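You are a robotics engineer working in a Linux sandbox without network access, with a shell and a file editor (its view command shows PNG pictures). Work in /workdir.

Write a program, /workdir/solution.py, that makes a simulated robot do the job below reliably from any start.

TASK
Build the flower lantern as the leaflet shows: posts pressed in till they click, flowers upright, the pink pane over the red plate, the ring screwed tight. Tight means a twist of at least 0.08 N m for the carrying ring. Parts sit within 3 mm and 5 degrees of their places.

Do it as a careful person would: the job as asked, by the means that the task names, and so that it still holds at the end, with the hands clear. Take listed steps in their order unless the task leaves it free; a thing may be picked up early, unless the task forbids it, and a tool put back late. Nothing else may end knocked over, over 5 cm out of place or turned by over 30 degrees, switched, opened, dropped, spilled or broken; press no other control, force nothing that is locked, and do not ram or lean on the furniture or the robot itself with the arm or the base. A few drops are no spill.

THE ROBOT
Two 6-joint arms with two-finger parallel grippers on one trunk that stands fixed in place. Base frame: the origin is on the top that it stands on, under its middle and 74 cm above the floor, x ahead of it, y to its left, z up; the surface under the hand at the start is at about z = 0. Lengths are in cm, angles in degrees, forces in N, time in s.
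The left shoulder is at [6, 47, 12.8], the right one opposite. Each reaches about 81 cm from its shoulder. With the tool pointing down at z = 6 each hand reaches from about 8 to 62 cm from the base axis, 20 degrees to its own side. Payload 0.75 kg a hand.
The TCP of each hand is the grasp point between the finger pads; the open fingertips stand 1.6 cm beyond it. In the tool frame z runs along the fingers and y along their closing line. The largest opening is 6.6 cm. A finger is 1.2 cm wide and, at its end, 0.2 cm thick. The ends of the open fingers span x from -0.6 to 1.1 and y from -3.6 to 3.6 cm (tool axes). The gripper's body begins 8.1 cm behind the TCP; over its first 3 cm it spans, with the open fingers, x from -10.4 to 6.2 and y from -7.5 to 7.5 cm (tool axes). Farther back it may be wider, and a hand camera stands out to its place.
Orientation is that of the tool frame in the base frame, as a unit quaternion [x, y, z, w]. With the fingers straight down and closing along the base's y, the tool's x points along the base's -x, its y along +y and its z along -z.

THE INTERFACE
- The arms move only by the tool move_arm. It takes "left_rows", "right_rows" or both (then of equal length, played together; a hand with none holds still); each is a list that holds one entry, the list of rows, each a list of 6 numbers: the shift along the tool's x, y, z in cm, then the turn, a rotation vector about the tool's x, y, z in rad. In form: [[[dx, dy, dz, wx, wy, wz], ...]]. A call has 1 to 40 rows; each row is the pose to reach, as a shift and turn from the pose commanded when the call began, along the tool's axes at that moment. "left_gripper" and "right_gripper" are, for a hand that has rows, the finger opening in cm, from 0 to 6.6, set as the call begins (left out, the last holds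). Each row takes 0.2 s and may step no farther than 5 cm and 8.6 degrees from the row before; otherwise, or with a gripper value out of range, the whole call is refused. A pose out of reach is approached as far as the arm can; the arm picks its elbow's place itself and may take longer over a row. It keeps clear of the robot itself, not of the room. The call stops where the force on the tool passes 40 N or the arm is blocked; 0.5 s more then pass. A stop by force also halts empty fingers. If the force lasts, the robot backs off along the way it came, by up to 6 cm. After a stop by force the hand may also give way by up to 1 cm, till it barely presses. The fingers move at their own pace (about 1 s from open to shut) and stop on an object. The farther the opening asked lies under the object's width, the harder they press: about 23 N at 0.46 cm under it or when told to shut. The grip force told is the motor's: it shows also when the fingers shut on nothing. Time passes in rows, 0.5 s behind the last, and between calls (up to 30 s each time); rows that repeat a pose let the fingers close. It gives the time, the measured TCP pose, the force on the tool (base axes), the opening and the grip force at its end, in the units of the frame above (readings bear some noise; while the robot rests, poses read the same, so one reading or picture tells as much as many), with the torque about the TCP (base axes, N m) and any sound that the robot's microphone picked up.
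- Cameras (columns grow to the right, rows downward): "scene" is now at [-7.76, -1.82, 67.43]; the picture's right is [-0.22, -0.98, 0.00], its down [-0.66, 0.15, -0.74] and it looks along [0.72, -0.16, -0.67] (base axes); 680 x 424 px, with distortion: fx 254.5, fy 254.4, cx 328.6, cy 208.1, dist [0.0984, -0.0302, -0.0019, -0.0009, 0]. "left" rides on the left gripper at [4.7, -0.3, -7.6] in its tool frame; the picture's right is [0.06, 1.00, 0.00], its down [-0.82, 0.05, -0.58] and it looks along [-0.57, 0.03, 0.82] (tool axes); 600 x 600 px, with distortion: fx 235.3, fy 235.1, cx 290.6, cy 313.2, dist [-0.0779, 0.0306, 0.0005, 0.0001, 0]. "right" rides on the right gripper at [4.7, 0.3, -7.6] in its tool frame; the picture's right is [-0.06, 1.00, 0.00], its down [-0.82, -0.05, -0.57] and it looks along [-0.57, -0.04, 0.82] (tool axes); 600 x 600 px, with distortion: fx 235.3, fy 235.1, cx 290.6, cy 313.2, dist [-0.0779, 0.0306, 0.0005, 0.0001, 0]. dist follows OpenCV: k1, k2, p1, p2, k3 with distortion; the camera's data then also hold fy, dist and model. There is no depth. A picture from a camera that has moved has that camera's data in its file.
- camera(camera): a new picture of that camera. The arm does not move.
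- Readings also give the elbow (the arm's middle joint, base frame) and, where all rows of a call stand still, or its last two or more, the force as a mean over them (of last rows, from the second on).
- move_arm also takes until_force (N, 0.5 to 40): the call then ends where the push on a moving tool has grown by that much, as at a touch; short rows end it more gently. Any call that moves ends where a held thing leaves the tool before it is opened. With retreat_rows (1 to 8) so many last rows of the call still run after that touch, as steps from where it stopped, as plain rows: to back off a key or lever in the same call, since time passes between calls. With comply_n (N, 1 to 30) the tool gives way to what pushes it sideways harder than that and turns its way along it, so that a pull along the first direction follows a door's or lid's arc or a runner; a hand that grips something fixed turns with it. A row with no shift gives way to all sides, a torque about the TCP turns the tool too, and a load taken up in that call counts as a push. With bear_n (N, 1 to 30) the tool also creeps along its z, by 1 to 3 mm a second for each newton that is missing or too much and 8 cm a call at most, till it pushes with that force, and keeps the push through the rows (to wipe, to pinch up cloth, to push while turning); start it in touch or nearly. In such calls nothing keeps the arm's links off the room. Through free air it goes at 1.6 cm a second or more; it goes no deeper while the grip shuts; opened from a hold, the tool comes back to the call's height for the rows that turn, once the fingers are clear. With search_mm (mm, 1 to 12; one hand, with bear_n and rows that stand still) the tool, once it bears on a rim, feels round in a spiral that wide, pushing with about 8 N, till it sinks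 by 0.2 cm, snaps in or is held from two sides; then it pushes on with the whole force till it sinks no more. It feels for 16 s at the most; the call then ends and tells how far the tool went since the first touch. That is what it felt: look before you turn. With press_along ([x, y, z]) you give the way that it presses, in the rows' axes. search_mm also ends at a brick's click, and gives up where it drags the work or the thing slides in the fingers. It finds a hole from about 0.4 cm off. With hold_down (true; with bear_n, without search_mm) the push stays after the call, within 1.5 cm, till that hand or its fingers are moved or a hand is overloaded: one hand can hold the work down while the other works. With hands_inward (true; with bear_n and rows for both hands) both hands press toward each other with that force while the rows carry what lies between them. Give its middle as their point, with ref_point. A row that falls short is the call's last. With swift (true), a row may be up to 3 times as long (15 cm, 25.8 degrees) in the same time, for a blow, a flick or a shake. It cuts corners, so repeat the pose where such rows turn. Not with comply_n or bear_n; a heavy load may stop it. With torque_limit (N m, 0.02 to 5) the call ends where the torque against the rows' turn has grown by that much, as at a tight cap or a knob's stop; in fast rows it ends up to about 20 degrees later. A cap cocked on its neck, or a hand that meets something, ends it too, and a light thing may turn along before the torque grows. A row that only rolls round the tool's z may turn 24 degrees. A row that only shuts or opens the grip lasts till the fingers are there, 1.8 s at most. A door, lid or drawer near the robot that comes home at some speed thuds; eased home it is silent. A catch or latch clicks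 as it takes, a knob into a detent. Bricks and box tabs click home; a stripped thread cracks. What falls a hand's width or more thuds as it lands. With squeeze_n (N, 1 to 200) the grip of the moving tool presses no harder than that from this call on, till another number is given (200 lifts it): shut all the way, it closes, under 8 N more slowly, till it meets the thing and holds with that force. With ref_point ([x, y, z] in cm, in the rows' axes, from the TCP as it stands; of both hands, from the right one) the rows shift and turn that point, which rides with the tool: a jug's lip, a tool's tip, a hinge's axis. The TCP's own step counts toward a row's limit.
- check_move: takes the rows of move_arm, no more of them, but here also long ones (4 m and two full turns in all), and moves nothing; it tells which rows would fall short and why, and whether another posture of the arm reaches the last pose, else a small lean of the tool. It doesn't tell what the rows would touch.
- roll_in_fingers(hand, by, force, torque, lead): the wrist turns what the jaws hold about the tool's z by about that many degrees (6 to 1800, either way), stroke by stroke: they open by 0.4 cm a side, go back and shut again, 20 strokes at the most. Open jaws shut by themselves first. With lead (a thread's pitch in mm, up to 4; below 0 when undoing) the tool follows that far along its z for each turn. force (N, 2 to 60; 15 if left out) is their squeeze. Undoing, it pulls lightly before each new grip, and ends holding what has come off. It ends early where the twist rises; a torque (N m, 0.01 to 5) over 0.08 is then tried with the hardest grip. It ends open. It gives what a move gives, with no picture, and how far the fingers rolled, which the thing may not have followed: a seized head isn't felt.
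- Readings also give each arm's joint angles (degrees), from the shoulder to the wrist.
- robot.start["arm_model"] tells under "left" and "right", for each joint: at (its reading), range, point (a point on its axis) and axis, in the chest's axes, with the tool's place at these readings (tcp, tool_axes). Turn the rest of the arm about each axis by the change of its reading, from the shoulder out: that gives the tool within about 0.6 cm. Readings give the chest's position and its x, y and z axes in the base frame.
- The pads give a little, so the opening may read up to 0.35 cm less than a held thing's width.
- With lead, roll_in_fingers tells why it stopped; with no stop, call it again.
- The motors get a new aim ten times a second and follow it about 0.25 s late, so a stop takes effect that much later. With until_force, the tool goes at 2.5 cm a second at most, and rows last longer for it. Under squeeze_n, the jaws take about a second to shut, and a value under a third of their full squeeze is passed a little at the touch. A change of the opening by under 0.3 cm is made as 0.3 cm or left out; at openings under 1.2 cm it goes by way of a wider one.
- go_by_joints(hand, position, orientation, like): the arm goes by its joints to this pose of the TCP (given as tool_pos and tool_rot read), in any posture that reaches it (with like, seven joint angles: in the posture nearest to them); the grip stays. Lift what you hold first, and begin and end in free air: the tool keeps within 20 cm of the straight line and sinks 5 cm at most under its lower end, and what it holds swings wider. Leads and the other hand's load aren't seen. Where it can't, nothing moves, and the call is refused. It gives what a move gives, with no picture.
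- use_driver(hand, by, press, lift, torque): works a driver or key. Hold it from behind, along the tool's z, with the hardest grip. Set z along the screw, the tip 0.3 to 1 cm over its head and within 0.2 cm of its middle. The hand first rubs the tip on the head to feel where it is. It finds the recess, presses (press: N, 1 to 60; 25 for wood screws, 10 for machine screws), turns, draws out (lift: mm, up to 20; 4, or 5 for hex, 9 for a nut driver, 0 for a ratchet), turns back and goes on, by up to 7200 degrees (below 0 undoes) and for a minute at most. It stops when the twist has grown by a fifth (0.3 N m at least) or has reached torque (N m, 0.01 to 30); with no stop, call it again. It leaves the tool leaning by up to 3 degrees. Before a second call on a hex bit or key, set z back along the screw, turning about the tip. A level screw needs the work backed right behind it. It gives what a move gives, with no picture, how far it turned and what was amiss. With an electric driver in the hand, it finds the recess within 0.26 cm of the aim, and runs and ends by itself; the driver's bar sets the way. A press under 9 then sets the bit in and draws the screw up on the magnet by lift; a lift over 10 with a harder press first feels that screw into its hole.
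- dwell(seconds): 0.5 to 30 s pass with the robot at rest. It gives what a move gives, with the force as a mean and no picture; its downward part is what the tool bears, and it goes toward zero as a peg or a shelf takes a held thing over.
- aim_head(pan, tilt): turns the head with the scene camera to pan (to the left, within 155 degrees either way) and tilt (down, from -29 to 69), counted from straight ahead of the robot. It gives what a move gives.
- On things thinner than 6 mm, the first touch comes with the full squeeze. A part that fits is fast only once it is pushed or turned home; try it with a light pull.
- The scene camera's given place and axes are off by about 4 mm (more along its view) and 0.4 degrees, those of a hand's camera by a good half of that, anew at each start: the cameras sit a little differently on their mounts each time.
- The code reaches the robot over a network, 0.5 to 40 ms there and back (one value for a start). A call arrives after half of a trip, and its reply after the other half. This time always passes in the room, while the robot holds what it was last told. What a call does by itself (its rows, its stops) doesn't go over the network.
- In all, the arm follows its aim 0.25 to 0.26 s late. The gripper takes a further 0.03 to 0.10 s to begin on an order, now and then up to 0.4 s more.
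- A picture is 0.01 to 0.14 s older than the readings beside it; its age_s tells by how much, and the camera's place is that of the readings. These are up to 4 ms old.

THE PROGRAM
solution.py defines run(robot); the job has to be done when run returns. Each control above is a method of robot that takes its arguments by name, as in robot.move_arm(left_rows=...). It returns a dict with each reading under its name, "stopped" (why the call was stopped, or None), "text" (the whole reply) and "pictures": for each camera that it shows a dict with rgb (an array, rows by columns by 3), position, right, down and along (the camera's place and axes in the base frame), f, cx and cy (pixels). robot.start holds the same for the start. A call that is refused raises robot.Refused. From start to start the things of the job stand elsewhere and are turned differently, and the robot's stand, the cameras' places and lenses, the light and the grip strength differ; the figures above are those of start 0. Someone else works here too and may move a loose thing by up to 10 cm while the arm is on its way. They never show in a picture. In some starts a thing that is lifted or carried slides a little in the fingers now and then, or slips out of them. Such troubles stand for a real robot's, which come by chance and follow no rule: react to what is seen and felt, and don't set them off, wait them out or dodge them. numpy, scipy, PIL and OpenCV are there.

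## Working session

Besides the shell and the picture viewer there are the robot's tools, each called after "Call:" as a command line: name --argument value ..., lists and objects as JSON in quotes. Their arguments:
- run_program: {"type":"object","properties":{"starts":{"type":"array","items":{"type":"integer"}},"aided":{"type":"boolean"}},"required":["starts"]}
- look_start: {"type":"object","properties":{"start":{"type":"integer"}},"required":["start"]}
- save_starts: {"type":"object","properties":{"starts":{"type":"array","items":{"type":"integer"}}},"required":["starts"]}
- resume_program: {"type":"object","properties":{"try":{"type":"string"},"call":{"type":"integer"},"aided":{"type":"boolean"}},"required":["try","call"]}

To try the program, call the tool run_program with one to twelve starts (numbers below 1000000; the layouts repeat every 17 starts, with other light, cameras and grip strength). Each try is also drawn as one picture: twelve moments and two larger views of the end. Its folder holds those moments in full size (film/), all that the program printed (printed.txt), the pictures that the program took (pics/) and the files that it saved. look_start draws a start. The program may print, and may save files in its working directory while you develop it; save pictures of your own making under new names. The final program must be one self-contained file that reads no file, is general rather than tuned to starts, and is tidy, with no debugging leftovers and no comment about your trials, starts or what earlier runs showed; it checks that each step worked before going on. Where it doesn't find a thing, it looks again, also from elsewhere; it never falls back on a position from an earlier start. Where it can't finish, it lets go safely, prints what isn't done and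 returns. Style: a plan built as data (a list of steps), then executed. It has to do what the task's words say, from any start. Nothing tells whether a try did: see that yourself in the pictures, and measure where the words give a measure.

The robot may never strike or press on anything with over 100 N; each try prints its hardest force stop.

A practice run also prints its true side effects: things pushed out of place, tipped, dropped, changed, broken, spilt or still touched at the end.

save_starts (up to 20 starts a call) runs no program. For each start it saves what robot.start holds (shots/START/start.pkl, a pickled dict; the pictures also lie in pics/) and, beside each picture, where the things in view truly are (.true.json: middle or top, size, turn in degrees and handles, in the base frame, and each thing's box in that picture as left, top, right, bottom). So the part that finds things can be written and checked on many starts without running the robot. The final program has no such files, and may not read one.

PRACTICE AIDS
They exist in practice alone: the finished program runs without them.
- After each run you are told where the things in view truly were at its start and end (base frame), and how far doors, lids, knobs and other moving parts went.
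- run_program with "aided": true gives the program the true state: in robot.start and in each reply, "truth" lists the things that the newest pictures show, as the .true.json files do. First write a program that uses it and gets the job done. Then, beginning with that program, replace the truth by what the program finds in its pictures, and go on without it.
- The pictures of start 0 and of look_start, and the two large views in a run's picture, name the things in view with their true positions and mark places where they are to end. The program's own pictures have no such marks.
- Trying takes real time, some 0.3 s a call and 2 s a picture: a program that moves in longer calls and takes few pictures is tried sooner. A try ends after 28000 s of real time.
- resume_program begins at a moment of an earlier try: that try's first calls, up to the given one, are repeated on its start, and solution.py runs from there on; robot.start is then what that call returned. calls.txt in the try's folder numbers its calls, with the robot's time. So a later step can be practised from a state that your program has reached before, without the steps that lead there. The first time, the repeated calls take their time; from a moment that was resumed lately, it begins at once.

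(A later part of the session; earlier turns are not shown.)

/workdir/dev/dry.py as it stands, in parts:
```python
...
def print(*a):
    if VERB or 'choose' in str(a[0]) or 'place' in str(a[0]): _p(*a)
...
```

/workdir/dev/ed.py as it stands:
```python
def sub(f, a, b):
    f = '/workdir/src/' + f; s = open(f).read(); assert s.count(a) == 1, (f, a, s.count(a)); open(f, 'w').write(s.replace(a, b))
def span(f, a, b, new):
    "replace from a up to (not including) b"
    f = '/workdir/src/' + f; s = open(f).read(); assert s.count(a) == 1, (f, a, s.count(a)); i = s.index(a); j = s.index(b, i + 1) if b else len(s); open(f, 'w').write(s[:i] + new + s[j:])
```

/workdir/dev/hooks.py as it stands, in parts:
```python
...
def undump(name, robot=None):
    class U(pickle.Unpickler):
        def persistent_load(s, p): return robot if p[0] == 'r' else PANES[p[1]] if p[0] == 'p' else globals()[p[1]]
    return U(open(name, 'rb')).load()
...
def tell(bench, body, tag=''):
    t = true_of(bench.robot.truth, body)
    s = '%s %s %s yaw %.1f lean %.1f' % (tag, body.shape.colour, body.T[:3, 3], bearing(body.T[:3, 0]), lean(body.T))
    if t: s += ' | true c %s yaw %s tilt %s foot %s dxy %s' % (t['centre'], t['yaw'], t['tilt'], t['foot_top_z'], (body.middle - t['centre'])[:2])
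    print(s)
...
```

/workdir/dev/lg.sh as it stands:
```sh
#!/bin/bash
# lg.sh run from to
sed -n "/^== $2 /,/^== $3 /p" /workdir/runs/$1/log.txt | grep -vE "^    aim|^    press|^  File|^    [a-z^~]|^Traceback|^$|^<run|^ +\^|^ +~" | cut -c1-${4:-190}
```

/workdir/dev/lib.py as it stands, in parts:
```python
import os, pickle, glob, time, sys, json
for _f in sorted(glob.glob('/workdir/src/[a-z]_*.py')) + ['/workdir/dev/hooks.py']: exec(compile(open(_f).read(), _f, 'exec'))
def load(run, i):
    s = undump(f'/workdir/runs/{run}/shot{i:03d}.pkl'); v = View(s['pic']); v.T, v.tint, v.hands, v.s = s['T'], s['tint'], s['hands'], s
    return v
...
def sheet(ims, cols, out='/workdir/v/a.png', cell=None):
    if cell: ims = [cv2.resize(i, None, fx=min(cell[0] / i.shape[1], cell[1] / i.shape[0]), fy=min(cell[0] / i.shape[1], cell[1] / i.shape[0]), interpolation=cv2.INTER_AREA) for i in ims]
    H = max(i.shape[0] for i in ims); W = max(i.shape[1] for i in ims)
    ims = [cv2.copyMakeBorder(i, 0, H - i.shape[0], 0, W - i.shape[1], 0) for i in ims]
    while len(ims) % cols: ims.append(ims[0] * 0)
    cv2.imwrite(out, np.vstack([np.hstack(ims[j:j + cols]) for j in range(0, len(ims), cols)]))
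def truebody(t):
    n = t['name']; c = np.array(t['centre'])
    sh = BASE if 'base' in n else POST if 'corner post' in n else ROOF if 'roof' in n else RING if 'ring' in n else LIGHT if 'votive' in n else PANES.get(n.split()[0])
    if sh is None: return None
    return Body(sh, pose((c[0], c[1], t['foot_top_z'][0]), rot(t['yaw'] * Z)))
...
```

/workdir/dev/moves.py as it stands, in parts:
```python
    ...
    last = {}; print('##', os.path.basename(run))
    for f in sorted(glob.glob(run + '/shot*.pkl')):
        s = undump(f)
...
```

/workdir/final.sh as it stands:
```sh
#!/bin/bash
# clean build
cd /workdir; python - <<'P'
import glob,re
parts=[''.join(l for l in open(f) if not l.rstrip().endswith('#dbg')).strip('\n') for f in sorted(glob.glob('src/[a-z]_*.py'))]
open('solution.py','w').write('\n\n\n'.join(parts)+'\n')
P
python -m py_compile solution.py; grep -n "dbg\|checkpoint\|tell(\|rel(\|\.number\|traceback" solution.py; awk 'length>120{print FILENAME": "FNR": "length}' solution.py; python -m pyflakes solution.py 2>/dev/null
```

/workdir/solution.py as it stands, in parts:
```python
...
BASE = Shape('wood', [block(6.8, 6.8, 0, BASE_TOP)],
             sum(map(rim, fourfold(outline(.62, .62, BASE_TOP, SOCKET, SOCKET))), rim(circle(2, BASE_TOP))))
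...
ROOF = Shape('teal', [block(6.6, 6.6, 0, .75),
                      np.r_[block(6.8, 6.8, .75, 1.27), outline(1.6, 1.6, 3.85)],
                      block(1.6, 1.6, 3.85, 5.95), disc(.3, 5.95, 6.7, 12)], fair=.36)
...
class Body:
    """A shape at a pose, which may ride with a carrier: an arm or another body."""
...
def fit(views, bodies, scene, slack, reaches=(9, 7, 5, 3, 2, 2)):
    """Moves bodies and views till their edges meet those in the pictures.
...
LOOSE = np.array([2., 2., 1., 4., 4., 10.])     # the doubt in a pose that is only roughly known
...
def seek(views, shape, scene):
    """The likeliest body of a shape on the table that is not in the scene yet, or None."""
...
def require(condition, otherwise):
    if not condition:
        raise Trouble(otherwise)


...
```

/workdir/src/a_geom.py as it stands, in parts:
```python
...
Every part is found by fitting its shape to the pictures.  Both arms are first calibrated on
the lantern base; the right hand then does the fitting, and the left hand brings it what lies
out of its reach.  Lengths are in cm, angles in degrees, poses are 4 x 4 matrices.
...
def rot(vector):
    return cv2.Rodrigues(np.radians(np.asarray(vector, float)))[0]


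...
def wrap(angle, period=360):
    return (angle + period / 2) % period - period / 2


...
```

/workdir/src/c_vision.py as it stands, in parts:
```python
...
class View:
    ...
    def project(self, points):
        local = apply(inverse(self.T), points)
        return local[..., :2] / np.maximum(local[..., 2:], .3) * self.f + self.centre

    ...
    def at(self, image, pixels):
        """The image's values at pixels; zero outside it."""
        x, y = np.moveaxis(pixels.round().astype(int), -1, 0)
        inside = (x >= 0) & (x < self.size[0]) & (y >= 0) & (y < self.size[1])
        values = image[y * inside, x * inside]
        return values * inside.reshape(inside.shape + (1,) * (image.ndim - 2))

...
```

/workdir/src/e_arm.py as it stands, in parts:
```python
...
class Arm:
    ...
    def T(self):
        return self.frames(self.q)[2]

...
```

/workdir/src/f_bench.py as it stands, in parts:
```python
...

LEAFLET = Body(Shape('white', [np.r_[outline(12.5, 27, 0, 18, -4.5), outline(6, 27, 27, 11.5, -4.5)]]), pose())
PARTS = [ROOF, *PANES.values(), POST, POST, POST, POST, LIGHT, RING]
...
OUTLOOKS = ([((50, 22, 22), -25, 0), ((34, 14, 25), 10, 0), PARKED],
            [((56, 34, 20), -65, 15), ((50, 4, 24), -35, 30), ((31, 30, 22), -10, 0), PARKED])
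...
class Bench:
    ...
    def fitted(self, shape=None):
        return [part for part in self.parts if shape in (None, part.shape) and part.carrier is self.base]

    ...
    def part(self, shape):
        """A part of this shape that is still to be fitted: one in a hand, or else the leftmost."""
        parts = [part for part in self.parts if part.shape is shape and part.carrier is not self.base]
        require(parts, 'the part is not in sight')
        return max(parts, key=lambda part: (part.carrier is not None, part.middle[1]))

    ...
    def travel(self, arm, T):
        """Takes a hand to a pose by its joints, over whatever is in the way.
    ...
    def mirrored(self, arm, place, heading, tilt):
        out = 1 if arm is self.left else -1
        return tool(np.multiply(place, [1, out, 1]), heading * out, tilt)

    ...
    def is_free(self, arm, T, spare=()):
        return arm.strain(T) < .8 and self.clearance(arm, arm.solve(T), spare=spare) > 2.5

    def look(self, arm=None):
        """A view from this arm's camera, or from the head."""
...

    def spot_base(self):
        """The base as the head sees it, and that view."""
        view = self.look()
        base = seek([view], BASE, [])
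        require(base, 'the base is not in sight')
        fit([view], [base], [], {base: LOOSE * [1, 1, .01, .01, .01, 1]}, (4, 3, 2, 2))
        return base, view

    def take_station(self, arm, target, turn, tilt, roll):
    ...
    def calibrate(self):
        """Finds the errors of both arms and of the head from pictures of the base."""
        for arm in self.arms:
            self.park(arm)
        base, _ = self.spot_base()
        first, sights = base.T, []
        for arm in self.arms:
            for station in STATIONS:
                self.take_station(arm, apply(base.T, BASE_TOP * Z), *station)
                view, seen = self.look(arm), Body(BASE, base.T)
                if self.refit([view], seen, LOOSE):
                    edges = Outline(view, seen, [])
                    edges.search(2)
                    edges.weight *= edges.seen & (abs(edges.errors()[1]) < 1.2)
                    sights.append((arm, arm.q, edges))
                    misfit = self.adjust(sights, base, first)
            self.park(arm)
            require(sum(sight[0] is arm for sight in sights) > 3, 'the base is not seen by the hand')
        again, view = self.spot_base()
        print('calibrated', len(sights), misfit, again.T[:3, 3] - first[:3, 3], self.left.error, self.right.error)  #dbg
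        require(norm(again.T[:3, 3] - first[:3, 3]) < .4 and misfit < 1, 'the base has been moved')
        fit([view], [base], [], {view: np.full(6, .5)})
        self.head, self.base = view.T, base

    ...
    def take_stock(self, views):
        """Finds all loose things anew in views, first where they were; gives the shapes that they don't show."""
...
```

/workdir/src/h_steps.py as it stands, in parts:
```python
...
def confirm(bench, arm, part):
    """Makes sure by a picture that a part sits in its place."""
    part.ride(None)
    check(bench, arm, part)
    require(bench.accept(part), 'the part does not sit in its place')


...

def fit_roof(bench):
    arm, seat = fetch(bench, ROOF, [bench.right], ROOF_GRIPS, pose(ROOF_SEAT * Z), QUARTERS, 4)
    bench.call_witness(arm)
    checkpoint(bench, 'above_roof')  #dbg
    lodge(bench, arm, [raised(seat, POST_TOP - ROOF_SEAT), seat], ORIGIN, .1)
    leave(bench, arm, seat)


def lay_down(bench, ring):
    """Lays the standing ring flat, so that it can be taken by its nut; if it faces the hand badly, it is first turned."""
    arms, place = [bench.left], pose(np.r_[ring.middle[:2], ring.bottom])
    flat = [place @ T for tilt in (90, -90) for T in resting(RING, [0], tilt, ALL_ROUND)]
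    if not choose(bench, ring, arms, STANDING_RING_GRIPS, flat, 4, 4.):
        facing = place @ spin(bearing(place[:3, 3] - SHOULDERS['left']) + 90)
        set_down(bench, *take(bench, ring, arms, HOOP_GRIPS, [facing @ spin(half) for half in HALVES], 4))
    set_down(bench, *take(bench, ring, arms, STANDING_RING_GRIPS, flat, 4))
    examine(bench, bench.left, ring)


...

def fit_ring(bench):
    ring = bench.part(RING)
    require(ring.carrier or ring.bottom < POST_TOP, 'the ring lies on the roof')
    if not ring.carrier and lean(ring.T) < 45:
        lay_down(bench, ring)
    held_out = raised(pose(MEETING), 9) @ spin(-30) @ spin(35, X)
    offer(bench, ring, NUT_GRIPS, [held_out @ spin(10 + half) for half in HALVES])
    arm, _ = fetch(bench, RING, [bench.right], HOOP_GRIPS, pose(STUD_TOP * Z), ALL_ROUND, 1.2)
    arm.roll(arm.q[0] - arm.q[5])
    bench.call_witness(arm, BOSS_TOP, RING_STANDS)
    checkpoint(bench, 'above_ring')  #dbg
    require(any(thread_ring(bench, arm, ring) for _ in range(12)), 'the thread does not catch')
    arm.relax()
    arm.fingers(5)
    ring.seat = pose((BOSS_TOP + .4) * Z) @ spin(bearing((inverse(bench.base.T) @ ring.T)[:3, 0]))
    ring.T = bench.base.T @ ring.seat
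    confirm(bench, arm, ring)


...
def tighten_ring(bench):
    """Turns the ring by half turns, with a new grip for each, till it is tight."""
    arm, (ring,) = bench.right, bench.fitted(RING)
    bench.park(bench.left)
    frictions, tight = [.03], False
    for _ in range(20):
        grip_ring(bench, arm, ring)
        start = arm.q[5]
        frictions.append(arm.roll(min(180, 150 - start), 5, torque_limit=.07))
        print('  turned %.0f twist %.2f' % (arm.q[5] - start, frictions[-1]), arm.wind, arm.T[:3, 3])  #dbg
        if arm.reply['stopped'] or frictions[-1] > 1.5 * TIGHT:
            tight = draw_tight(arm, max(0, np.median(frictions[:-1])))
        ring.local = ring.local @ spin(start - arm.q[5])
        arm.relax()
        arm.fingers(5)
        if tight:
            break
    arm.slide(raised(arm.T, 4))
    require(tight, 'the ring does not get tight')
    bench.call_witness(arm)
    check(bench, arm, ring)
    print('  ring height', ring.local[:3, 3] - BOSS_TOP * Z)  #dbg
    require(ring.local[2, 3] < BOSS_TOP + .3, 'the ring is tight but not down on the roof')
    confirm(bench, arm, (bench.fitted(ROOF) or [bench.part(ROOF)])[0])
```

View /workdir/runs/039_start68/film.png

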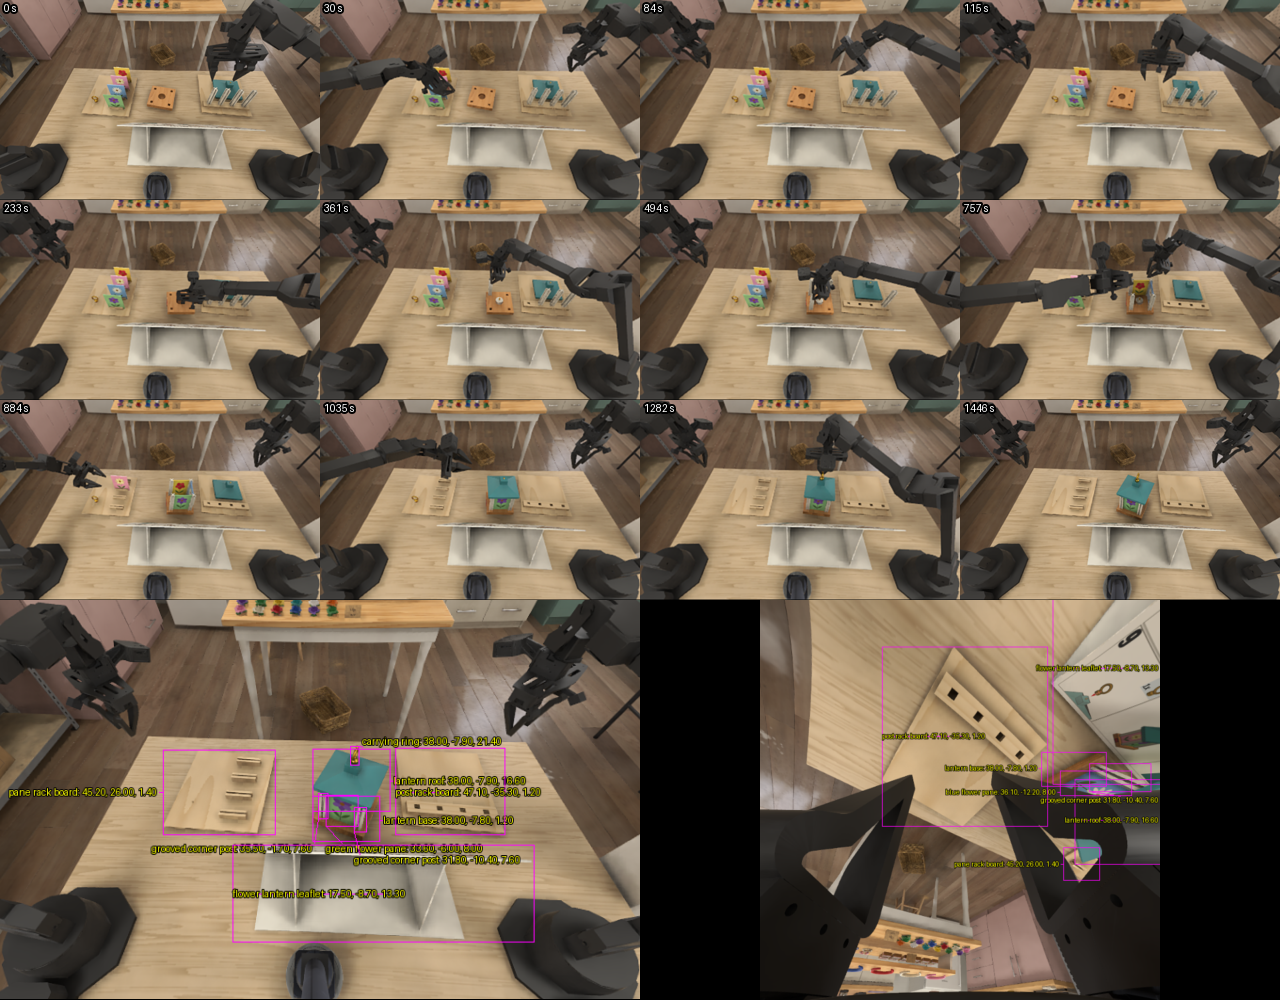

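```bash
cd /workdir; cat dev/lib.py; cat > dev/endrel.py <<'E'
import sys,glob,pickle,numpy as np
sys.path.insert(0,'/workdir/dev')
from lib import *
for r in sorted(glob.glob('/workdir/runs/%s_*'%sys.argv[1])):
    shots=sorted(glob.glob(r+'/shot*.pkl')); seen={}
    for f in shots[-2:]:
        for t in undump(f)['truth']:
            seen[(t['name'],)+(tuple(np.round(t['centre'][:2],0)) if 'post' in t['name'] else ())]=t
    b=[t for t in seen.values() if 'lantern base' in t['name']]
    if not b: print(r,'no base'); continue
    b=b[0]; R=rot(-b['yaw']*Z)
    print(r.split('/')[-1], 'base tilt',b['tilt'])
    for t in seen.values():
        if any(k in t['name'] for k in ('roof','ring','pane ' if 0 else 'flower pane','corner post','votive')):
            print('    %-22s'%t['name'], (R@np.subtract(t['centre'],b['centre'])).round(2), 'yaw %.1f'%wrap(t['yaw']-b['yaw'],90),'tilt',t['tilt'])
E
python dev/endrel.py 039 | grep -E "start|roof|ring|votive"; python - <<'E'
import sys,glob; sys.path.insert(0,'/workdir/dev')
from lib import *
f=sorted(glob.glob('/workdir/runs/039_start75/shot*.pkl'))[-1]
for t in undump(f)['truth']:
    if 'ring' in t['name'] or 'roof' in t['name']: print(t)
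E
```

```text
import os, pickle, glob, time, sys, json
for _f in sorted(glob.glob('/workdir/src/[a-z]_*.py')) + ['/workdir/dev/hooks.py']: exec(compile(open(_f).read(), _f, 'exec'))
def load(run, i):
    s = undump(f'/workdir/runs/{run}/shot{i:03d}.pkl'); v = View(s['pic']); v.T, v.tint, v.hands, v.s = s['T'], s['tint'], s['hands'], s
    return v
def overlay(view, bodies, scene=(), crop=None, sc=2, reach=3, hands=False):
    img = cv2.resize(view.rgb[..., ::-1].copy(), None, fx=sc, fy=sc, interpolation=cv2.INTER_CUBIC)
    pts = []
    for b in bodies:
        o = Outline(view, b, list(scene) + list(bodies)); o.search(reach)
        if not len(o.local): continue
        P, e, _ = o.errors(); uv = view.project(P); pts.append(uv)
        for p, ee, s, bo in zip(uv, e, o.seen, o.border):
            col = (0, 0, 255) if not s or abs(ee) > 1.2 else (0, 255, 0) if bo else (255, 128, 0)
            cv2.circle(img, tuple((((p + .5) * sc - .5) * 8).astype(int)), 6, col, -1, cv2.LINE_AA, 3)
    if hands:
        m = cv2.resize(view.silhouette(view.hands), None, fx=sc, fy=sc, interpolation=cv2.INTER_NEAREST)
        cv2.drawContours(img, cv2.findContours(m, cv2.RETR_LIST, cv2.CHAIN_APPROX_NONE)[0], -1, (255, 0, 255), 1)
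    if isinstance(crop, str) and pts:
        p = np.vstack(pts); crop = np.r_[np.maximum(p.min(0) - 15, 0), p.max(0) + 15].astype(int)
    if crop is not None and not isinstance(crop, str): img = img[int(crop[1] * sc):int(crop[3] * sc), int(crop[0] * sc):int(crop[2] * sc)]
    return img
def sheet(ims, cols, out='/workdir/v/a.png', cell=None):
    if cell: ims = [cv2.resize(i, None, fx=min(cell[0] / i.shape[1], cell[1] / i.shape[0]), fy=min(cell[0] / i.shape[1], cell[1] / i.shape[0]), interpolation=cv2.INTER_AREA) for i in ims]
    H = max(i.shape[0] for i in ims); W = max(i.shape[1] for i in ims)
    ims = [cv2.copyMakeBorder(i, 0, H - i.shape[0], 0, W - i.shape[1], 0) for i in ims]
    while len(ims) % cols: ims.append(ims[0] * 0)
    cv2.imwrite(out, np.vstack([np.hstack(ims[j:j + cols]) for j in range(0, len(ims), cols)]))
def truebody(t):
    n = t['name']; c = np.array(t['centre'])
    sh = BASE if 'base' in n else POST if 'corner post' in n else ROOF if 'roof' in n else RING if 'ring' in n else LIGHT if 'votive' in n else PANES.get(n.split()[0])
    if sh is None: return None
    return Body(sh, pose((c[0], c[1], t['foot_top_z'][0]), rot(t['yaw'] * Z)))
def truths(k):
    tr = {}
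    for c in ('scene', 'left', 'right'):
        for t in json.load(open(f'/workdir/shots/{k}/pics/000_{c}.true.json'))['things']: tr[t['name'] + str(t['centre'])] = t
    return list(tr.values())
class Fake:
    "kinematic robot without pictures"
    Refused = Exception
    def __init__(s, k):
        s.start = pickle.load(open(f'/workdir/shots/{k}/start.pkl', 'rb')); s.n = s.rows = 0
        s.T = {h: read_pose(s.start, h) for h in ('left', 'right')}; s.gap = dict(left=6.6, right=6.6); s.c = {h: links(h, joints(h, T) + SAG)[2] for h, T in s.T.items()}
    def reply(s):
        r = dict(stopped=None); s.n += 1
        for h, T in s.T.items(): r.update({h + '_tool_pos': T[:3, 3], h + '_tool_rot': Rotation.from_matrix(T[:3, :3]).as_quat(), h + '_finger_gap': s.gap[h], h + '_finger_force': 0, h + '_contact_force': 0, h + '_wrist_torque': np.zeros(3)})
        return r
    def move_arm(s, **kw):
        for h in s.T:
            if h + '_rows' in kw:
                rows = np.array(kw[h + '_rows'][0]); s.rows += len(rows); q0 = joints(h, s.T[h]); last = np.eye(4)
                for row in rows:
                    D = pose(row[:3], rot(np.degrees(row[3:]))); o = offset(D, last); last = D; assert norm(o[:3]) <= 5 and norm(o[3:]) <= 8.6
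                    c = joints(h, s.c[h] @ D) - SAG; q0 = np.clip(q0, c - PLAY, c + PLAY)
                s.c[h] = s.c[h] @ D; s.T[h] = links(h, q0)[2]
            if h + '_gripper' in kw: s.gap[h] = max(kw[h + '_gripper'], .4)
        return s.reply()

class Shot(Bench):
    "a bench made from a saved shot"
    def __init__(s, v):
        th = v.s['things']; s.base = [t for t in th if t.shape is BASE][0]; s.holders = [t for t in th if t.shape.colour == 'table']; s.parts = [t for t in th if t is not s.base and t not in s.holders]
        s.v = v; v.number = 0; s.witness = None; s.arms = [t.carrier for t in th if isinstance(t.carrier, Arm)]; s.robot = type('R', (), dict(truth=v.s['truth']))
    def look(s, arm=None): return s.v
039_start68 base tilt 0
    lantern roof           [-0.04  0.09 15.4 ] yaw -1.0 tilt 0
    carrying ring          [-0.04  0.09 20.2 ] yaw 3.0 tilt 0
039_start69 base tilt 0
    flameless votive light [0.09 0.2  2.3 ] yaw -26.0 tilt 0
    lantern roof           [-0.   0.1 15.4] yaw -1.0 tilt 0
    carrying ring          [-0.01  0.2  20.2 ] yaw 3.0 tilt 0
039_start70 base tilt 0
    flameless votive light [0.1 0.1 2.3] yaw -18.0 tilt 0
    lantern roof           [ 0.   0.1 15.4] yaw -1.0 tilt 0
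    carrying ring          [ 0.   0.1 20.2] yaw -1.0 tilt 0
039_start71 base tilt 0
    flameless votive light [-0.11  0.19  2.3 ] yaw 31.0 tilt 0
    lantern roof           [-0.01  0.1  15.4 ] yaw -1.0 tilt 0
    carrying ring          [-0.11  0.09 20.2 ] yaw 3.0 tilt 0
039_start72 base tilt 0
    flameless votive light [-0.1  0.1  2.3] yaw -15.0 tilt 0
    lantern roof           [ 0.   0.  15.4] yaw -2.0 tilt 0
    carrying ring          [ 0.   0.  20.2] yaw 2.0 tilt 0
039_start73 base tilt 0
    flameless votive light [-0.11 -0.09  2.3 ] yaw 0.0 tilt 0
    lantern roof           [ 0.   0.  15.4] yaw -1.0 tilt 0
    carrying ring          [ 0.   0.  20.2] yaw 1.0 tilt 0
039_start74 base tilt 0
    flameless votive light [-0.  -0.1  2.3] yaw 10.0 tilt 0
    lantern roof           [ 0.   0.  15.4] yaw -1.0 tilt 0
    carrying ring          [ 0.   0.  20.2] yaw -2.0 tilt 0
039_start75 base tilt 0
    lantern roof           [-0.19  0.21 15.4 ] yaw 0.0 tilt 0
    carrying ring          [-0.19  0.31 20.2 ] yaw 3.0 tilt 0
039_start76 base tilt 0
    flameless votive light [0.08 0.21 2.3 ] yaw -34.0 tilt 0
    lantern roof           [-0.01  0.1  15.4 ] yaw -2.0 tilt 0
    carrying ring          [-0.01  0.1  20.2 ] yaw -2.0 tilt 0
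039_start77 base tilt 0
    flameless votive light [0.1 0.1 2.3] yaw 14.0 tilt 0
    lantern roof           [ 0.   0.1 15.4] yaw -1.0 tilt 0
    carrying ring          [ 0.   0.  20.2] yaw 18.0 tilt 0
039_start78 base tilt 0
    flameless votive light [0.  0.  2.3] yaw 7.0 tilt 0
    lantern roof           [ 0.   0.  15.4] yaw -1.0 tilt 0
    carrying ring          [ 0.   0.  20.2] yaw 1.0 tilt 0
039_start79 base tilt 0
    flameless votive light [ 0.1  -0.01  2.3 ] yaw 32.0 tilt 0
    lantern roof           [ 0.01  0.1  15.4 ] yaw -1.0 tilt 0
    carrying ring          [ 0.01  0.1  20.2 ] yaw 2.0 tilt 0
{'name': 'lantern roof', 'centre': [39.4, -10.5, 16.6], 'size': [13.6, 13.6, 6.7], 'yaw': -178.0, 'tilt': 0, 'foot_top_z': [13.2, 19.9]}
{'name': 'carrying ring', 'centre': [39.5, -10.5, 21.4], 'size': [3.6, 1.8, 4.3], 'yaw': -175.0, 'tilt': 0, 'foot_top_z': [19.2, 23.5]}
```

```bash
cd /workdir; dev/lg.sh 039_start75 pink roof 170 | head -80
```

```text
== pink call 562 clock 855 real 2019 cpu 176
  choose right cost 0.58 tilt 25 heading 0
  refit teal [125] [0.76 0.79] 0.79 [-0.29 -0.16 -0.03 -0.33  0.02 -0.14]
  examine 125 trust 0.79 teal [ 52.37 -29.99   0.88] yaw 0.3 lean 0.6 | true c [52.5, -29.8, 4.3] yaw -180.0 tilt 0 foot [0.9, 7.6] dxy [-0.12 -0.22]
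  choose right cost 0.12 tilt 25 heading 0
  refit teal [126, 125] [0.76 0.76] 0.76 [ 0.   -0.01 -0.01 -0.05  0.01 -0.06]
  refit teal [126] [0.77 0.73] 0.77 [ 0.   -0.   -0.   -0.01 -0.03 -0.  ]
  examine 126 trust 0.77 teal [ 52.43 -30.01   0.85] yaw 0.2 lean 0.5 | true c [52.5, -29.8, 4.3] yaw -180.0 tilt 0 foot [0.9, 7.6] dxy [-0.06 -0.24]
  at grasp [ 0.01 -0.    0.08  0.1  -0.38  0.08]
  gap 3.15 25.8 [-0.01  0.06  0.02  0.01 -0.27 -0.06]
   [577] STOP stopped in row 1 (right hand): the held thing left the tool; the commanded pose is now the measured one
Trouble in trying to put on the roof: the part has slipped from the fingers
== trouble577 call 577 clock 882 real 2059 cpu 179
again 0.53 teal [ 52.33 -29.93   0.68] yaw 0.2 lean 0.3 | true c [52.2, -29.9, 4.3] yaw 180.0 tilt 0 foot [0.9, 7.6] dxy [ 0.15 -0.02]
again 0.12 gold [53.12 30.83  1.11] yaw -116.0 lean 100.0 | true c [51.0, 31.5, 1.5] yaw -114.0 tilt 101 foot [0.2, 2.9] dxy [0.23 0.25]
  choose right cost 0.58 tilt 25 heading 0
  refit teal [134] [0.77 0.77] 0.77 [-0.22 -0.1   0.16  0.51 -0.15 -0.13]
  examine 134 trust 0.77 teal [ 52.11 -30.03   0.84] yaw 0.1 lean 0.4 | true c [52.2, -29.9, 4.3] yaw 180.0 tilt 0 foot [0.9, 7.6] dxy [-0.08 -0.16]
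  choose right cost 0.16 tilt 25 heading -0
  refit teal [135, 134] [0.73 0.69] 0.73 [ 0.01  0.01 -0.    0.07 -0.11 -0.03]
  refit teal [135] [0.75 0.72] 0.75 [ 0.    0.    0.    0.05 -0.02 -0.  ]
  examine 135 trust 0.75 teal [ 52.13 -30.     0.86] yaw 0.0 lean 0.6 | true c [52.2, -29.9, 4.3] yaw 180.0 tilt 0 foot [0.9, 7.6] dxy [-0.07 -0.13]
  at grasp [-0.03  0.03 -0.04  0.03  0.15 -0.27]
  gap 3.15 25.9 [-0.04  0.04 -0.08 -0.02  0.16 -0.04]
== above_roof call 618 clock 951 real 2184 cpu 195
  refit wood [136] [ 0. -0.] 0.00 [0. 0. 0. 0. 0. 0.]
  refit wood [137] [0.25 0.65 0.34 0.38] 0.65 [ 0.79  0.22  0.02 -0.56 -0.76  0.39]
  refit teal [136, 137] [0.55 0.57] 0.57 [-0.25 -0.05 -0.26  0.48  0.04 -0.2 ]
  joint 0.69
  rel teal [-0.4  -0.18 19.13] lean 0.6 err [-0.1  -0.28 -0.07] tilt 0 foot [17.0, 23.7] base [39.1, -10.7, 1.2] -90.0
  refit wood [138] [ 0. -0.] 0.00 [0. 0. 0. 0. 0. 0.]
  refit wood [139] [0.26 0.65 0.61 0.4 ] 0.65 [ 0.63  0.03  0.01 -0.6  -0.82 -0.13]
  refit teal [138, 139] [0.66 0.66] 0.66 [ 0.02  0.03  0.   -0.33  0.04  0.01]
  joint 0.71
  rel teal [ 0.2  -0.13 16.67] lean 0.3 err [-0.1  -0.23 -0.03] tilt 1 foot [14.5, 21.4] base [39.1, -10.7, 1.2] -90.0
  is_at [ 0.18 -0.01 -0.08 -0.25 -0.22 -0.13]
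  aimed [ 0.05 -0.04  0.22] [-0.69 -0.03 -0.2 ]
  dip [ 0.06  0.05 -0.61] [-4.3, -5.6, -1.3] [ 0.01  0.87 -0.31  0.11  0.48 -0.22]
  refit wood [140] [ 0. -0.] 0.00 [0. 0. 0. 0. 0. 0.]
  refit wood [141] [0.25 0.63 0.6  0.4 ] 0.63 [ 0.62  0.1  -0.21 -0.2  -0.89  0.22]
  refit teal [140, 141] [0.57 0.57] 0.57 [ 0.02 -0.01  0.06  0.63 -0.66  0.55]
  joint 0.71
  rel teal [ 0.13 -0.02 15.5 ] lean 1.0 err [-0.07 -0.22  0.  ] tilt 1 foot [13.2, 20.3] base [39.1, -10.7, 1.2] -90.0
  is_at [ 0.04  0.06  0.1  -1.29  0.45 -0.25]
  in [ 0.01  0.03  0.13  0.1  -0.1  -0.5 ] [10.9, 15.0, 2.2] [-0.2  -0.85  0.58  0.3  -0.39 -0.38]
  refit wood [142] [ 0. -0.] 0.00 [0. 0. 0. 0. 0. 0.]
  refit wood [143] [0.18 0.62 0.63 0.39] 0.63 [ 0.52  0.13 -0.06 -0.26 -1.08 -1.34]
  refit teal [142, 143] [0.58 0.58] 0.58 [ 0.04  0.04 -0.03  0.22  0.33  0.42]
  joint 0.72
  rel teal [ 0.1  -0.17 15.53] lean 0.8 err [ 0.   -0.27  0.13] tilt 0 foot [13.2, 20.0] base [39.1, -10.7, 1.2] -90.0
  is_at [ 0.06  0.03  0.24  0.06 -0.27  0.26]
  refit wood [144] [0.75 0.76 0.52] 0.76 [-0.04 -0.11  0.08 -0.45 -0.4   0.19]
  refit wood [145] [0.26 0.65 0.63 0.38] 0.65 [ 0.68  0.12  0.09 -0.54 -0.74  0.38]
  refit teal [144, 145] [0.69 0.69] 0.69 [-0.07  0.03  0.14 -0.18 -0.09  0.32]
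  joint 0.73
  rel teal [ 0.05 -0.08 15.31] lean 0.6 err [-0.05 -0.18 -0.09] tilt 0 foot [13.2, 19.9] base [39.1, -10.7, 1.2] -90.0
  accept [0.03 0.03 0.01 0.28 0.16 0.14]
== roof call 645 clock 981 real 2258 cpu 207
```

```bash
cd /workdir; cat > dev/leaf.py <<'E'
import sys; sys.path.insert(0,'/workdir/dev')
from lib import *
ims=[]
for r in sys.argv[1:]:
    n=len(glob.glob('/workdir/runs/%s/shot*.pkl'%r)); leaf=None; cand=[]
    S=[undump('/workdir/runs/%s/shot%03d.pkl'%(r,i)) for i in range(n)]
    for s in S:
        for t in s['truth']:
            if 'leaflet' in t['name']: leaf=t
    c=np.array(leaf['centre']); 
    if not ims: print(leaf)
    R=rot((leaf['yaw']-90)*Z)
    W,H=1000,520
    u,v=np.meshgrid(np.linspace(-26,26,W),np.linspace(27,0,H))
    P=np.stack([ (13.3-v)*.27+1.5, u, v-13.3],-1)@R.T+c
    acc=np.zeros((H,W,3)); best=np.zeros((H,W))
    for i,s in enumerate(S):
        if s['cam']=='scene' or s['T'][0,3]<c[0]+14 or s['T'][0,2]>0.1: continue
        vw=load(r,i); Ps=P[::20,::20].reshape(-1,3); px=vw.project(Ps)
        ok=vw.at(vw.valid&(vw.brightness>90),px)&((Ps-vw.T[:3,3])@vw.T[:3,2]>1)
        cand.append((ok.mean(),i))
    cand.sort(reverse=True); i=cand[0][1]; vw=load(r,i); print(r,cand[:3])
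    px=vw.project(P).astype(np.float32)
    ims.append(cv2.remap(vw.rgb[...,::-1].copy(),px,None,cv2.INTER_CUBIC))
sheet(ims,2,cell=(760,400))
E
python dev/leaf.py 039_start68 039_start71 039_start73 039_start75 039_start76 039_start79
```

```text
{'name': 'flower lantern leaflet', 'centre': [17.5, -8.7, 13.3], 'size': [42.0, 19.3, 26.5], 'yaw': 90.0, 'tilt': 0, 'foot_top_z': [0.0, 26.5]}
039_start68 [(np.float64(0.8676923076923077), 106), (np.float64(0.7461538461538462), 121), (np.float64(0.7269230769230769), 2)]
039_start71 [(np.float64(0.5876923076923077), 57), (np.float64(0.5507692307692308), 67), (np.float64(0.5438461538461539), 2)]
039_start73 [(np.float64(0.6846153846153846), 12), (np.float64(0.6484615384615384), 45), (np.float64(0.6338461538461538), 93)]
039_start75 [(np.float64(0.6407692307692308), 97), (np.float64(0.5515384615384615), 70), (np.float64(0.5), 148)]
039_start76 [(np.float64(0.5838461538461538), 12), (np.float64(0.5430769230769231), 2), (np.float64(0.49153846153846154), 160)]
039_start79 [(np.float64(0.5661538461538461), 2), (np.float64(0.5284615384615384), 77), (np.float64(0.5276923076923077), 12)]
```

View /workdir/v/a.png

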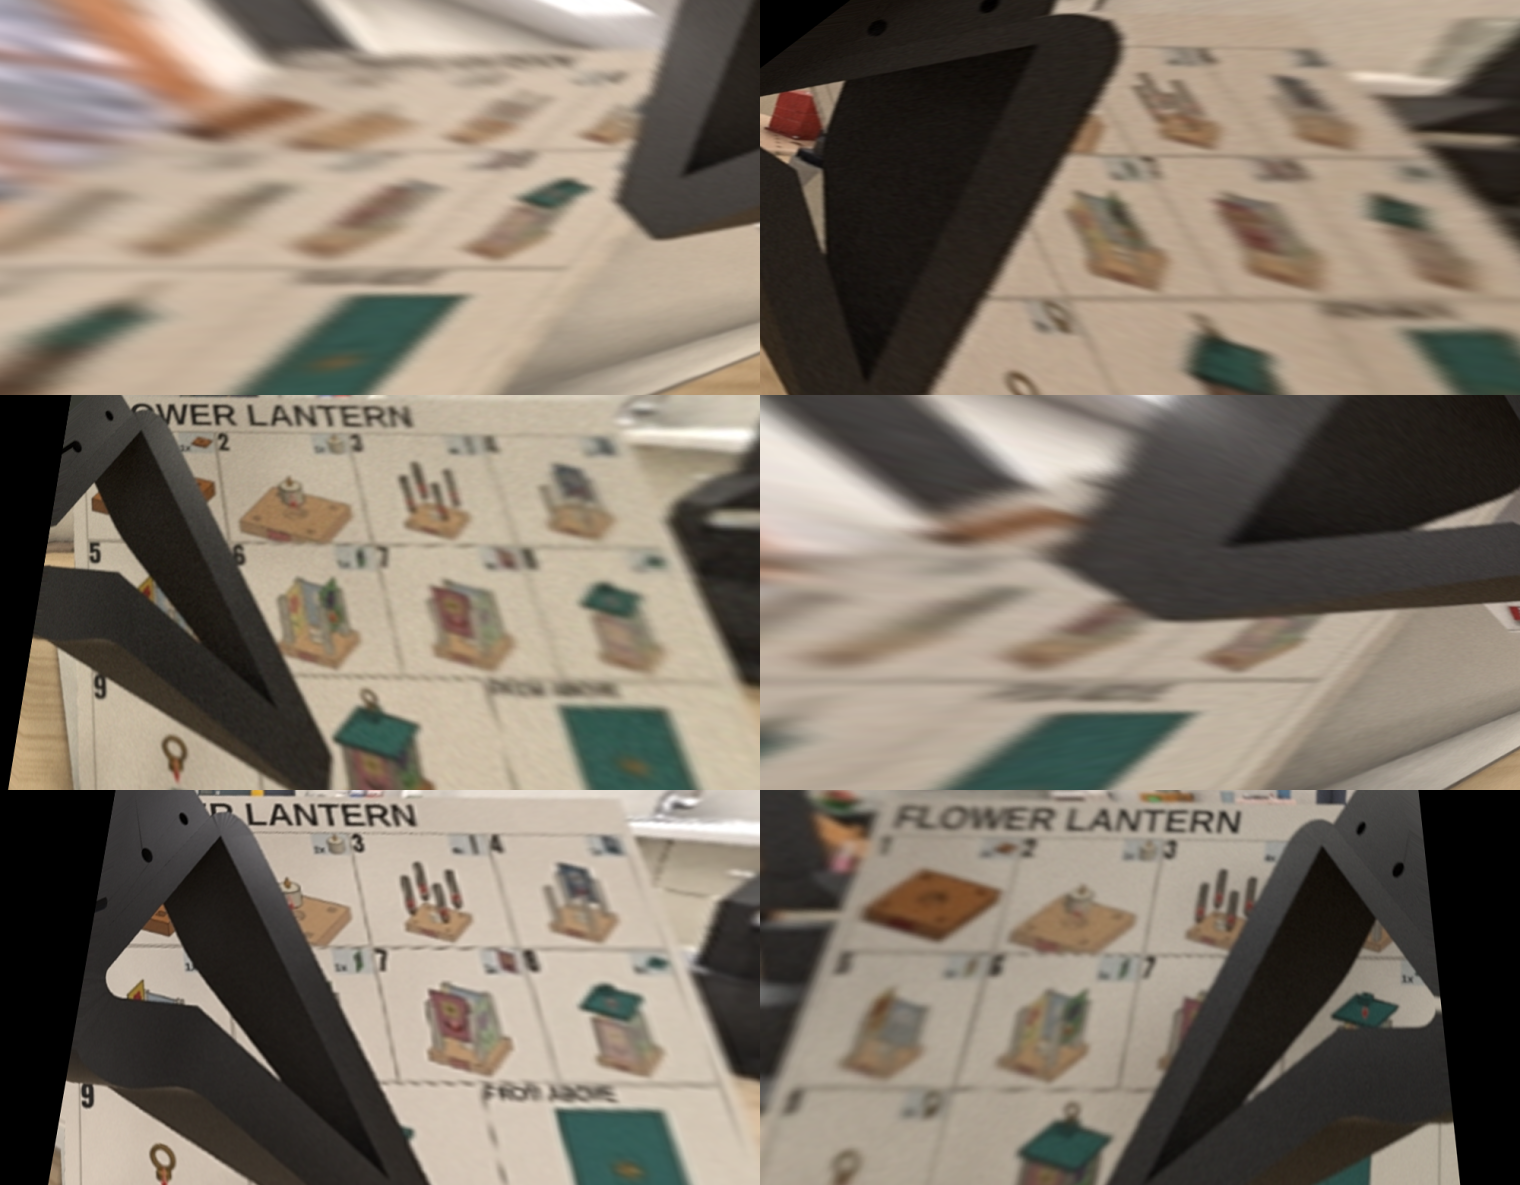

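```bash
cd /workdir; python - <<'E'
import sys; sys.path.insert(0,'dev')
from ed import *
sub('f_bench.py','''    def spot_base(self):
        """The base as the head sees it, and that view."""
        view = self.look()
        base = seek([view], BASE, [])
        require(base, 'the base is not in sight')
        fit([view], [base], [], {base: LOOSE * [1, 1, .01, .01, .01, 1]}, (4, 3, 2, 2))
        return base, view
''','''    def look_round(self, outlooks):
        """Views of the table from each empty hand at these outlooks."""
        views = []
        for arm in self.arms:
            for T in (self.mirrored(arm, *outlook) for outlook in outlooks):
                if not arm.load and self.is_free(arm, T, self.arms):
                    self.travel(arm, T)
                    views.append(self.look(arm))
        return views

    def spot_base(self):
        """The base as the head sees it, or else the hands, and the head's view."""
        views = [self.look()]
        base = seek(views, BASE, [])
        for outlooks in OUTLOOKS:
            if not base:
                views += self.look_round(outlooks)
                base = seek(views, BASE, [])
        require(base, 'the base is not in sight')
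        fit(views, [base], [], {base: LOOSE * [1, 1, .01, .01, .01, 1]}, (4, 3, 2, 2))
        return base, views[0]
''')
sub('f_bench.py','''            for arm in self.arms:
                for T in (self.mirrored(arm, *outlook) for outlook in outlooks):
                    if not arm.load and self.is_free(arm, T, self.arms):
                        self.travel(arm, T)
                        views.append(self.look(arm))
            missing = self.take_stock(views)
            if not missing:
                break
''','''            views += self.look_round(outlooks)
            missing = self.take_stock(views)
            if not missing:
                break
''')
sub('f_bench.py','''LEAFLET = Body(''','''# The space before the trunk that the arms leave to the leaflet and its stand.
LEAFLET = Body(''')
sub('h_steps.py','''"""Lays the standing ring flat, so that it can be taken by its nut; if it faces the hand badly, it is first turned."""''',
 '''"""Lays the standing ring flat, to be taken by its nut; if it faces the hand badly, it is first turned."""''')
sub('h_steps.py','''    confirm(bench, arm, (bench.fitted(ROOF) or [bench.part(ROOF)])[0])
''','''    roofs = bench.fitted(ROOF) or [bench.part(ROOF)]
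    confirm(bench, arm, roofs[0])
''')
sub('h_steps.py','''def fit_roof(bench):
''','''def fit_roof(bench):
    """Lowers the roof over the four posts."""
''')
sub('h_steps.py','''def fit_ring(bench):
''','''def fit_ring(bench):
    """Passes the ring to the right hand, which starts its nut on the roof's stud."""
''')
E
./final.sh; sed -n '/^def press_posts/,/^def find_plate/p' solution.py | tail -8; for r in 68 77; do grep -B7 -A12 "^Trouble" runs/039_start$r/log.txt | grep -vE "^  File|^    [a-z^~]|^Traceback|^$|^ +\^|^ +~" | cut -c1-170; done
```

```text
            arm.relax()
            bench.clicks[x, y] = arm.clicked
            arm.slide(raised(tip, 4))
    if not all(bench.clicks.values()):
        print('A post stands in its socket and is pressed hard, but no click was heard.')


def find_plate(bench):
survey white [ 38.78 -26.33   1.11] yaw -6.8 lean 2.0 | true c [38.8, -26.3, 7.5] yaw 86.0 tilt 0 foot [1.1, 13.8] dxy [-0.2  -0.19]
survey white [62.88 25.09 -0.  ] yaw 4.0 lean 0.2 | true c [63.4, 25.9, 2.5] yaw 104.0 tilt 0 foot [0.0, 5.0] dxy [-0.51 -0.81]
survey gold [39.77 33.75  0.96] yaw 85.4 lean 0.7 | true c [39.6, 33.3, 3.1] yaw 86.0 tilt 0 foot [0.9, 5.2] dxy [0.17 0.42]
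== survey call 64 clock 120 real 335 cpu 53
  choose right cost 0.69 tilt 22 heading 79
  refit wood [21] [0.15 0.12 0.14 0.12] 0.00 [0. 0. 0. 0. 0. 0.]
  examine 21 trust 0.00 wood [43.01 -1.84  0.24] yaw -11.3 lean 1.8 | true c [45.0, -10.8, 1.2] yaw 171.0 tilt 0 foot [0.0, 2.4] dxy [-1.99  8.92]
Trouble in trying to bring the base to the workplace: the part is not where it was
  choose right cost 0.62 tilt 36 heading 77
  refit white [27, 26] [0.7 0.7] 0.70 [ 0.01  0.   -0.02  0.03 -0.05  0.16]
  refit white [27] [0.7 0.7] 0.70 [ 0.    0.   -0.    0.   -0.02 -0.01]
  examine 27 trust 0.70 white [37.69  5.95  0.21] yaw -42.1 lean 1.5 | true c [38.1, 6.0, 2.5] yaw 135.0 tilt 0 foot [0.0, 5.0] dxy [-0.4  -0.11]
  at grasp [-0.11 -0.05  0.01 -0.07  0.01 -0.24]
  gap 3.6 32.9 [-0.16 -0.1  -0.02 -0.27 -0.15 -0.21]
  refit wood [28] [0.21 0.27 0.27 0.26] 0.00 [0. 0. 0. 0. 0. 0.]
Trouble in trying to set the light into the well: the lantern is not where it was
--
  choose right cost 0.51 tilt 15 heading 46
  refit white [70] [0.53 0.51 0.43 0.48] 0.53 [-0.24 -0.12  0.03  0.52  0.31  5.3 ]
  examine 70 trust 0.53 white [ 37.07 -42.28   1.13] yaw 51.6 lean 0.6 | true c [37.3, -42.0, 7.5] yaw 92.0 tilt 0 foot [1.1, 13.8] dxy [-0.19 -0.34]
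  choose right cost 0.10 tilt 15 heading 51
  refit white [71, 70] [0.39 0.48 0.47 0.47] 0.00 [0. 0. 0. 0. 0. 0.]
  refit white [71] [0.46 0.47 0.4  0.45] 0.00 [0. 0. 0. 0. 0. 0.]
  examine 71 trust 0.00 white [ 37.11 -42.37   1.3 ] yaw 52.0 lean 0.7 | true c [37.3, -42.0, 7.5] yaw 92.0 tilt 0 foot [1.1, 13.8] dxy [-0.21 -0.45]
Trouble in trying to press in the near right post: the part is not where it was
```

```bash
cd /workdir; ./final.sh; mkdir -p bak/32 && cp -r src solution.py bak/32/; wc -l solution.py; md5sum solution.py; grep -n "open(\|truth\|pickle\|import " solution.py; python - <<'E'
import ast,re
s=open('/workdir/solution.py').read(); t=ast.parse(s)
names=[n.name for n in ast.walk(t) if isinstance(n,(ast.FunctionDef,ast.ClassDef))]+[x.id for n in t.body if isinstance(n,ast.Assign) for tt in n.targets for x in ast.walk(tt) if isinstance(x,ast.Name)]
print('unused:',[n for n in names if len(re.findall(r'\b'+n+r'\b',s))<2])
E
grep -n "#" solution.py | cut -c1-150
```

```text
1783 solution.py
0fdd36e8b7ea21052e6557f40961c5c0  solution.py
7:import collections
8:import functools
9:import itertools
11:import cv2
12:import numpy as np
13:from scipy.ndimage import gaussian_filter1d
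14:from scipy.optimize import least_squares
15:from scipy.spatial import ConvexHull
16:from scipy.spatial.transform import Rotation
unused: []
18:# ---------------------------------------------------------------------------------- geometry
99:# ------------------------------------------------------------------------------------ shapes
217:        self.seat = None        # the pose on the base at which a hand has left it
258:# ------------------------------------------------------------------------------------ vision
260:# Log ratios of red and blue to green, counted from those of the table top.
267:VIVID = 'blue', 'green', 'teal', 'pink', 'yellow'   # colours that no light or mirroring hides
268:TABLE = (28, -52), (66, 52)     # the corners of the part of the table that the hands can work on
530:        self.metric = slopes @ slopes.T / self.count    # the mean square of the pixels that a twist moves edges by
633:BOARD = .9      # the height of the racks' boards
641:LOOSE = np.array([2., 2., 1., 4., 4., 10.])     # the doubt in a pose that is only roughly known
642:RESTING = np.array([1., 1., .15, 2., 2., 10.])  # the same for a thing that rests as it should
643:WOBBLE = np.array([.15, .15, .15, .2, .2, .2])   # the same for a camera
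687:# -------------------------------------------------------------------------------------- arms
692:SAG = np.array([0, -1., -.45, 0, 0, 0])         # command less joint angle, without friction
693:PLAY = np.array([.12, .8, .3, .15, .1, .15])    # what friction adds to that while a joint moves
694:GIVE = np.array([0, .125, .143])                # degrees per N, for each cm that a degree lowers the hand
911:# ------------------------------------------------------------------------------------- bench
913:# The space before the trunk that the arms leave to the leaflet and its stand.
917:NEAR = np.array([.5, .5, .4, 2., 2., 3.])       # the doubt in a pose just found
918:STEADY = np.array([.3, .3, .2, .4, .4, 1.5])    # the same for the base
919:ASKEW = np.array([.7, .7, .4, .8, .8, 2.])      # the same for a view by the hand that is not at work on it
921:PARKED = (42, 40, 25), -35, 0       # place, heading and tilt of the left hand; the right mirrors it
936:        self.plate = None       # the turn about the base's z that brings its -y side to the red plate
938:        self.clicks = {}        # for each socket, whether its post has clicked
939:        self.witness = None     # the arm whose camera watches the other at work on the lantern
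940:        self.floor = 15.        # the height that travelling hands keep above
1213:# ---------------------------------------------------------------------------------- handling
1215:# A way to take a part: the tool's pose in the part's frame, what speaks against it, the opening
1216:# to come with, the opening that then holds the part, and how far the part is lifted at first.
1232:                       + grips(3.8 * Z, ANY_HEADING, ANY_TILT, 1.2, 2, .8, 2.5, 1.))    # by the flame
1242:HOOP_GRIP = 3.2     # how far above the ring's foot the hoop is held
1245:STANDOFF = 5.5      # how far from a part the hand stops to look
1389:# ------------------------------------------------------------------------------------- steps
1391:WORKPLACE = np.array([39.3, -11.5, 0])      # the right hand can work all round the lantern here
1392:MEETING = np.array([38., 0., 10.])          # where the left hand passes a pane to the right
1395:RING_STANDS = (15, 6), (18, 7), (21, 9), (24, 11)    # from where the small ring is watched
1396:TIGHT = .08     # N m
1632:    swing = np.degrees(.15 / max(norm(ring.local[:2, 3]), .15))     # it must not take the nut far aside
1637:    arm.dip(ORIGIN, stud[2] + .3)       # a nut that has caught now takes the roof along
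1714:# -------------------------------------------------------------------------------------- plan
```

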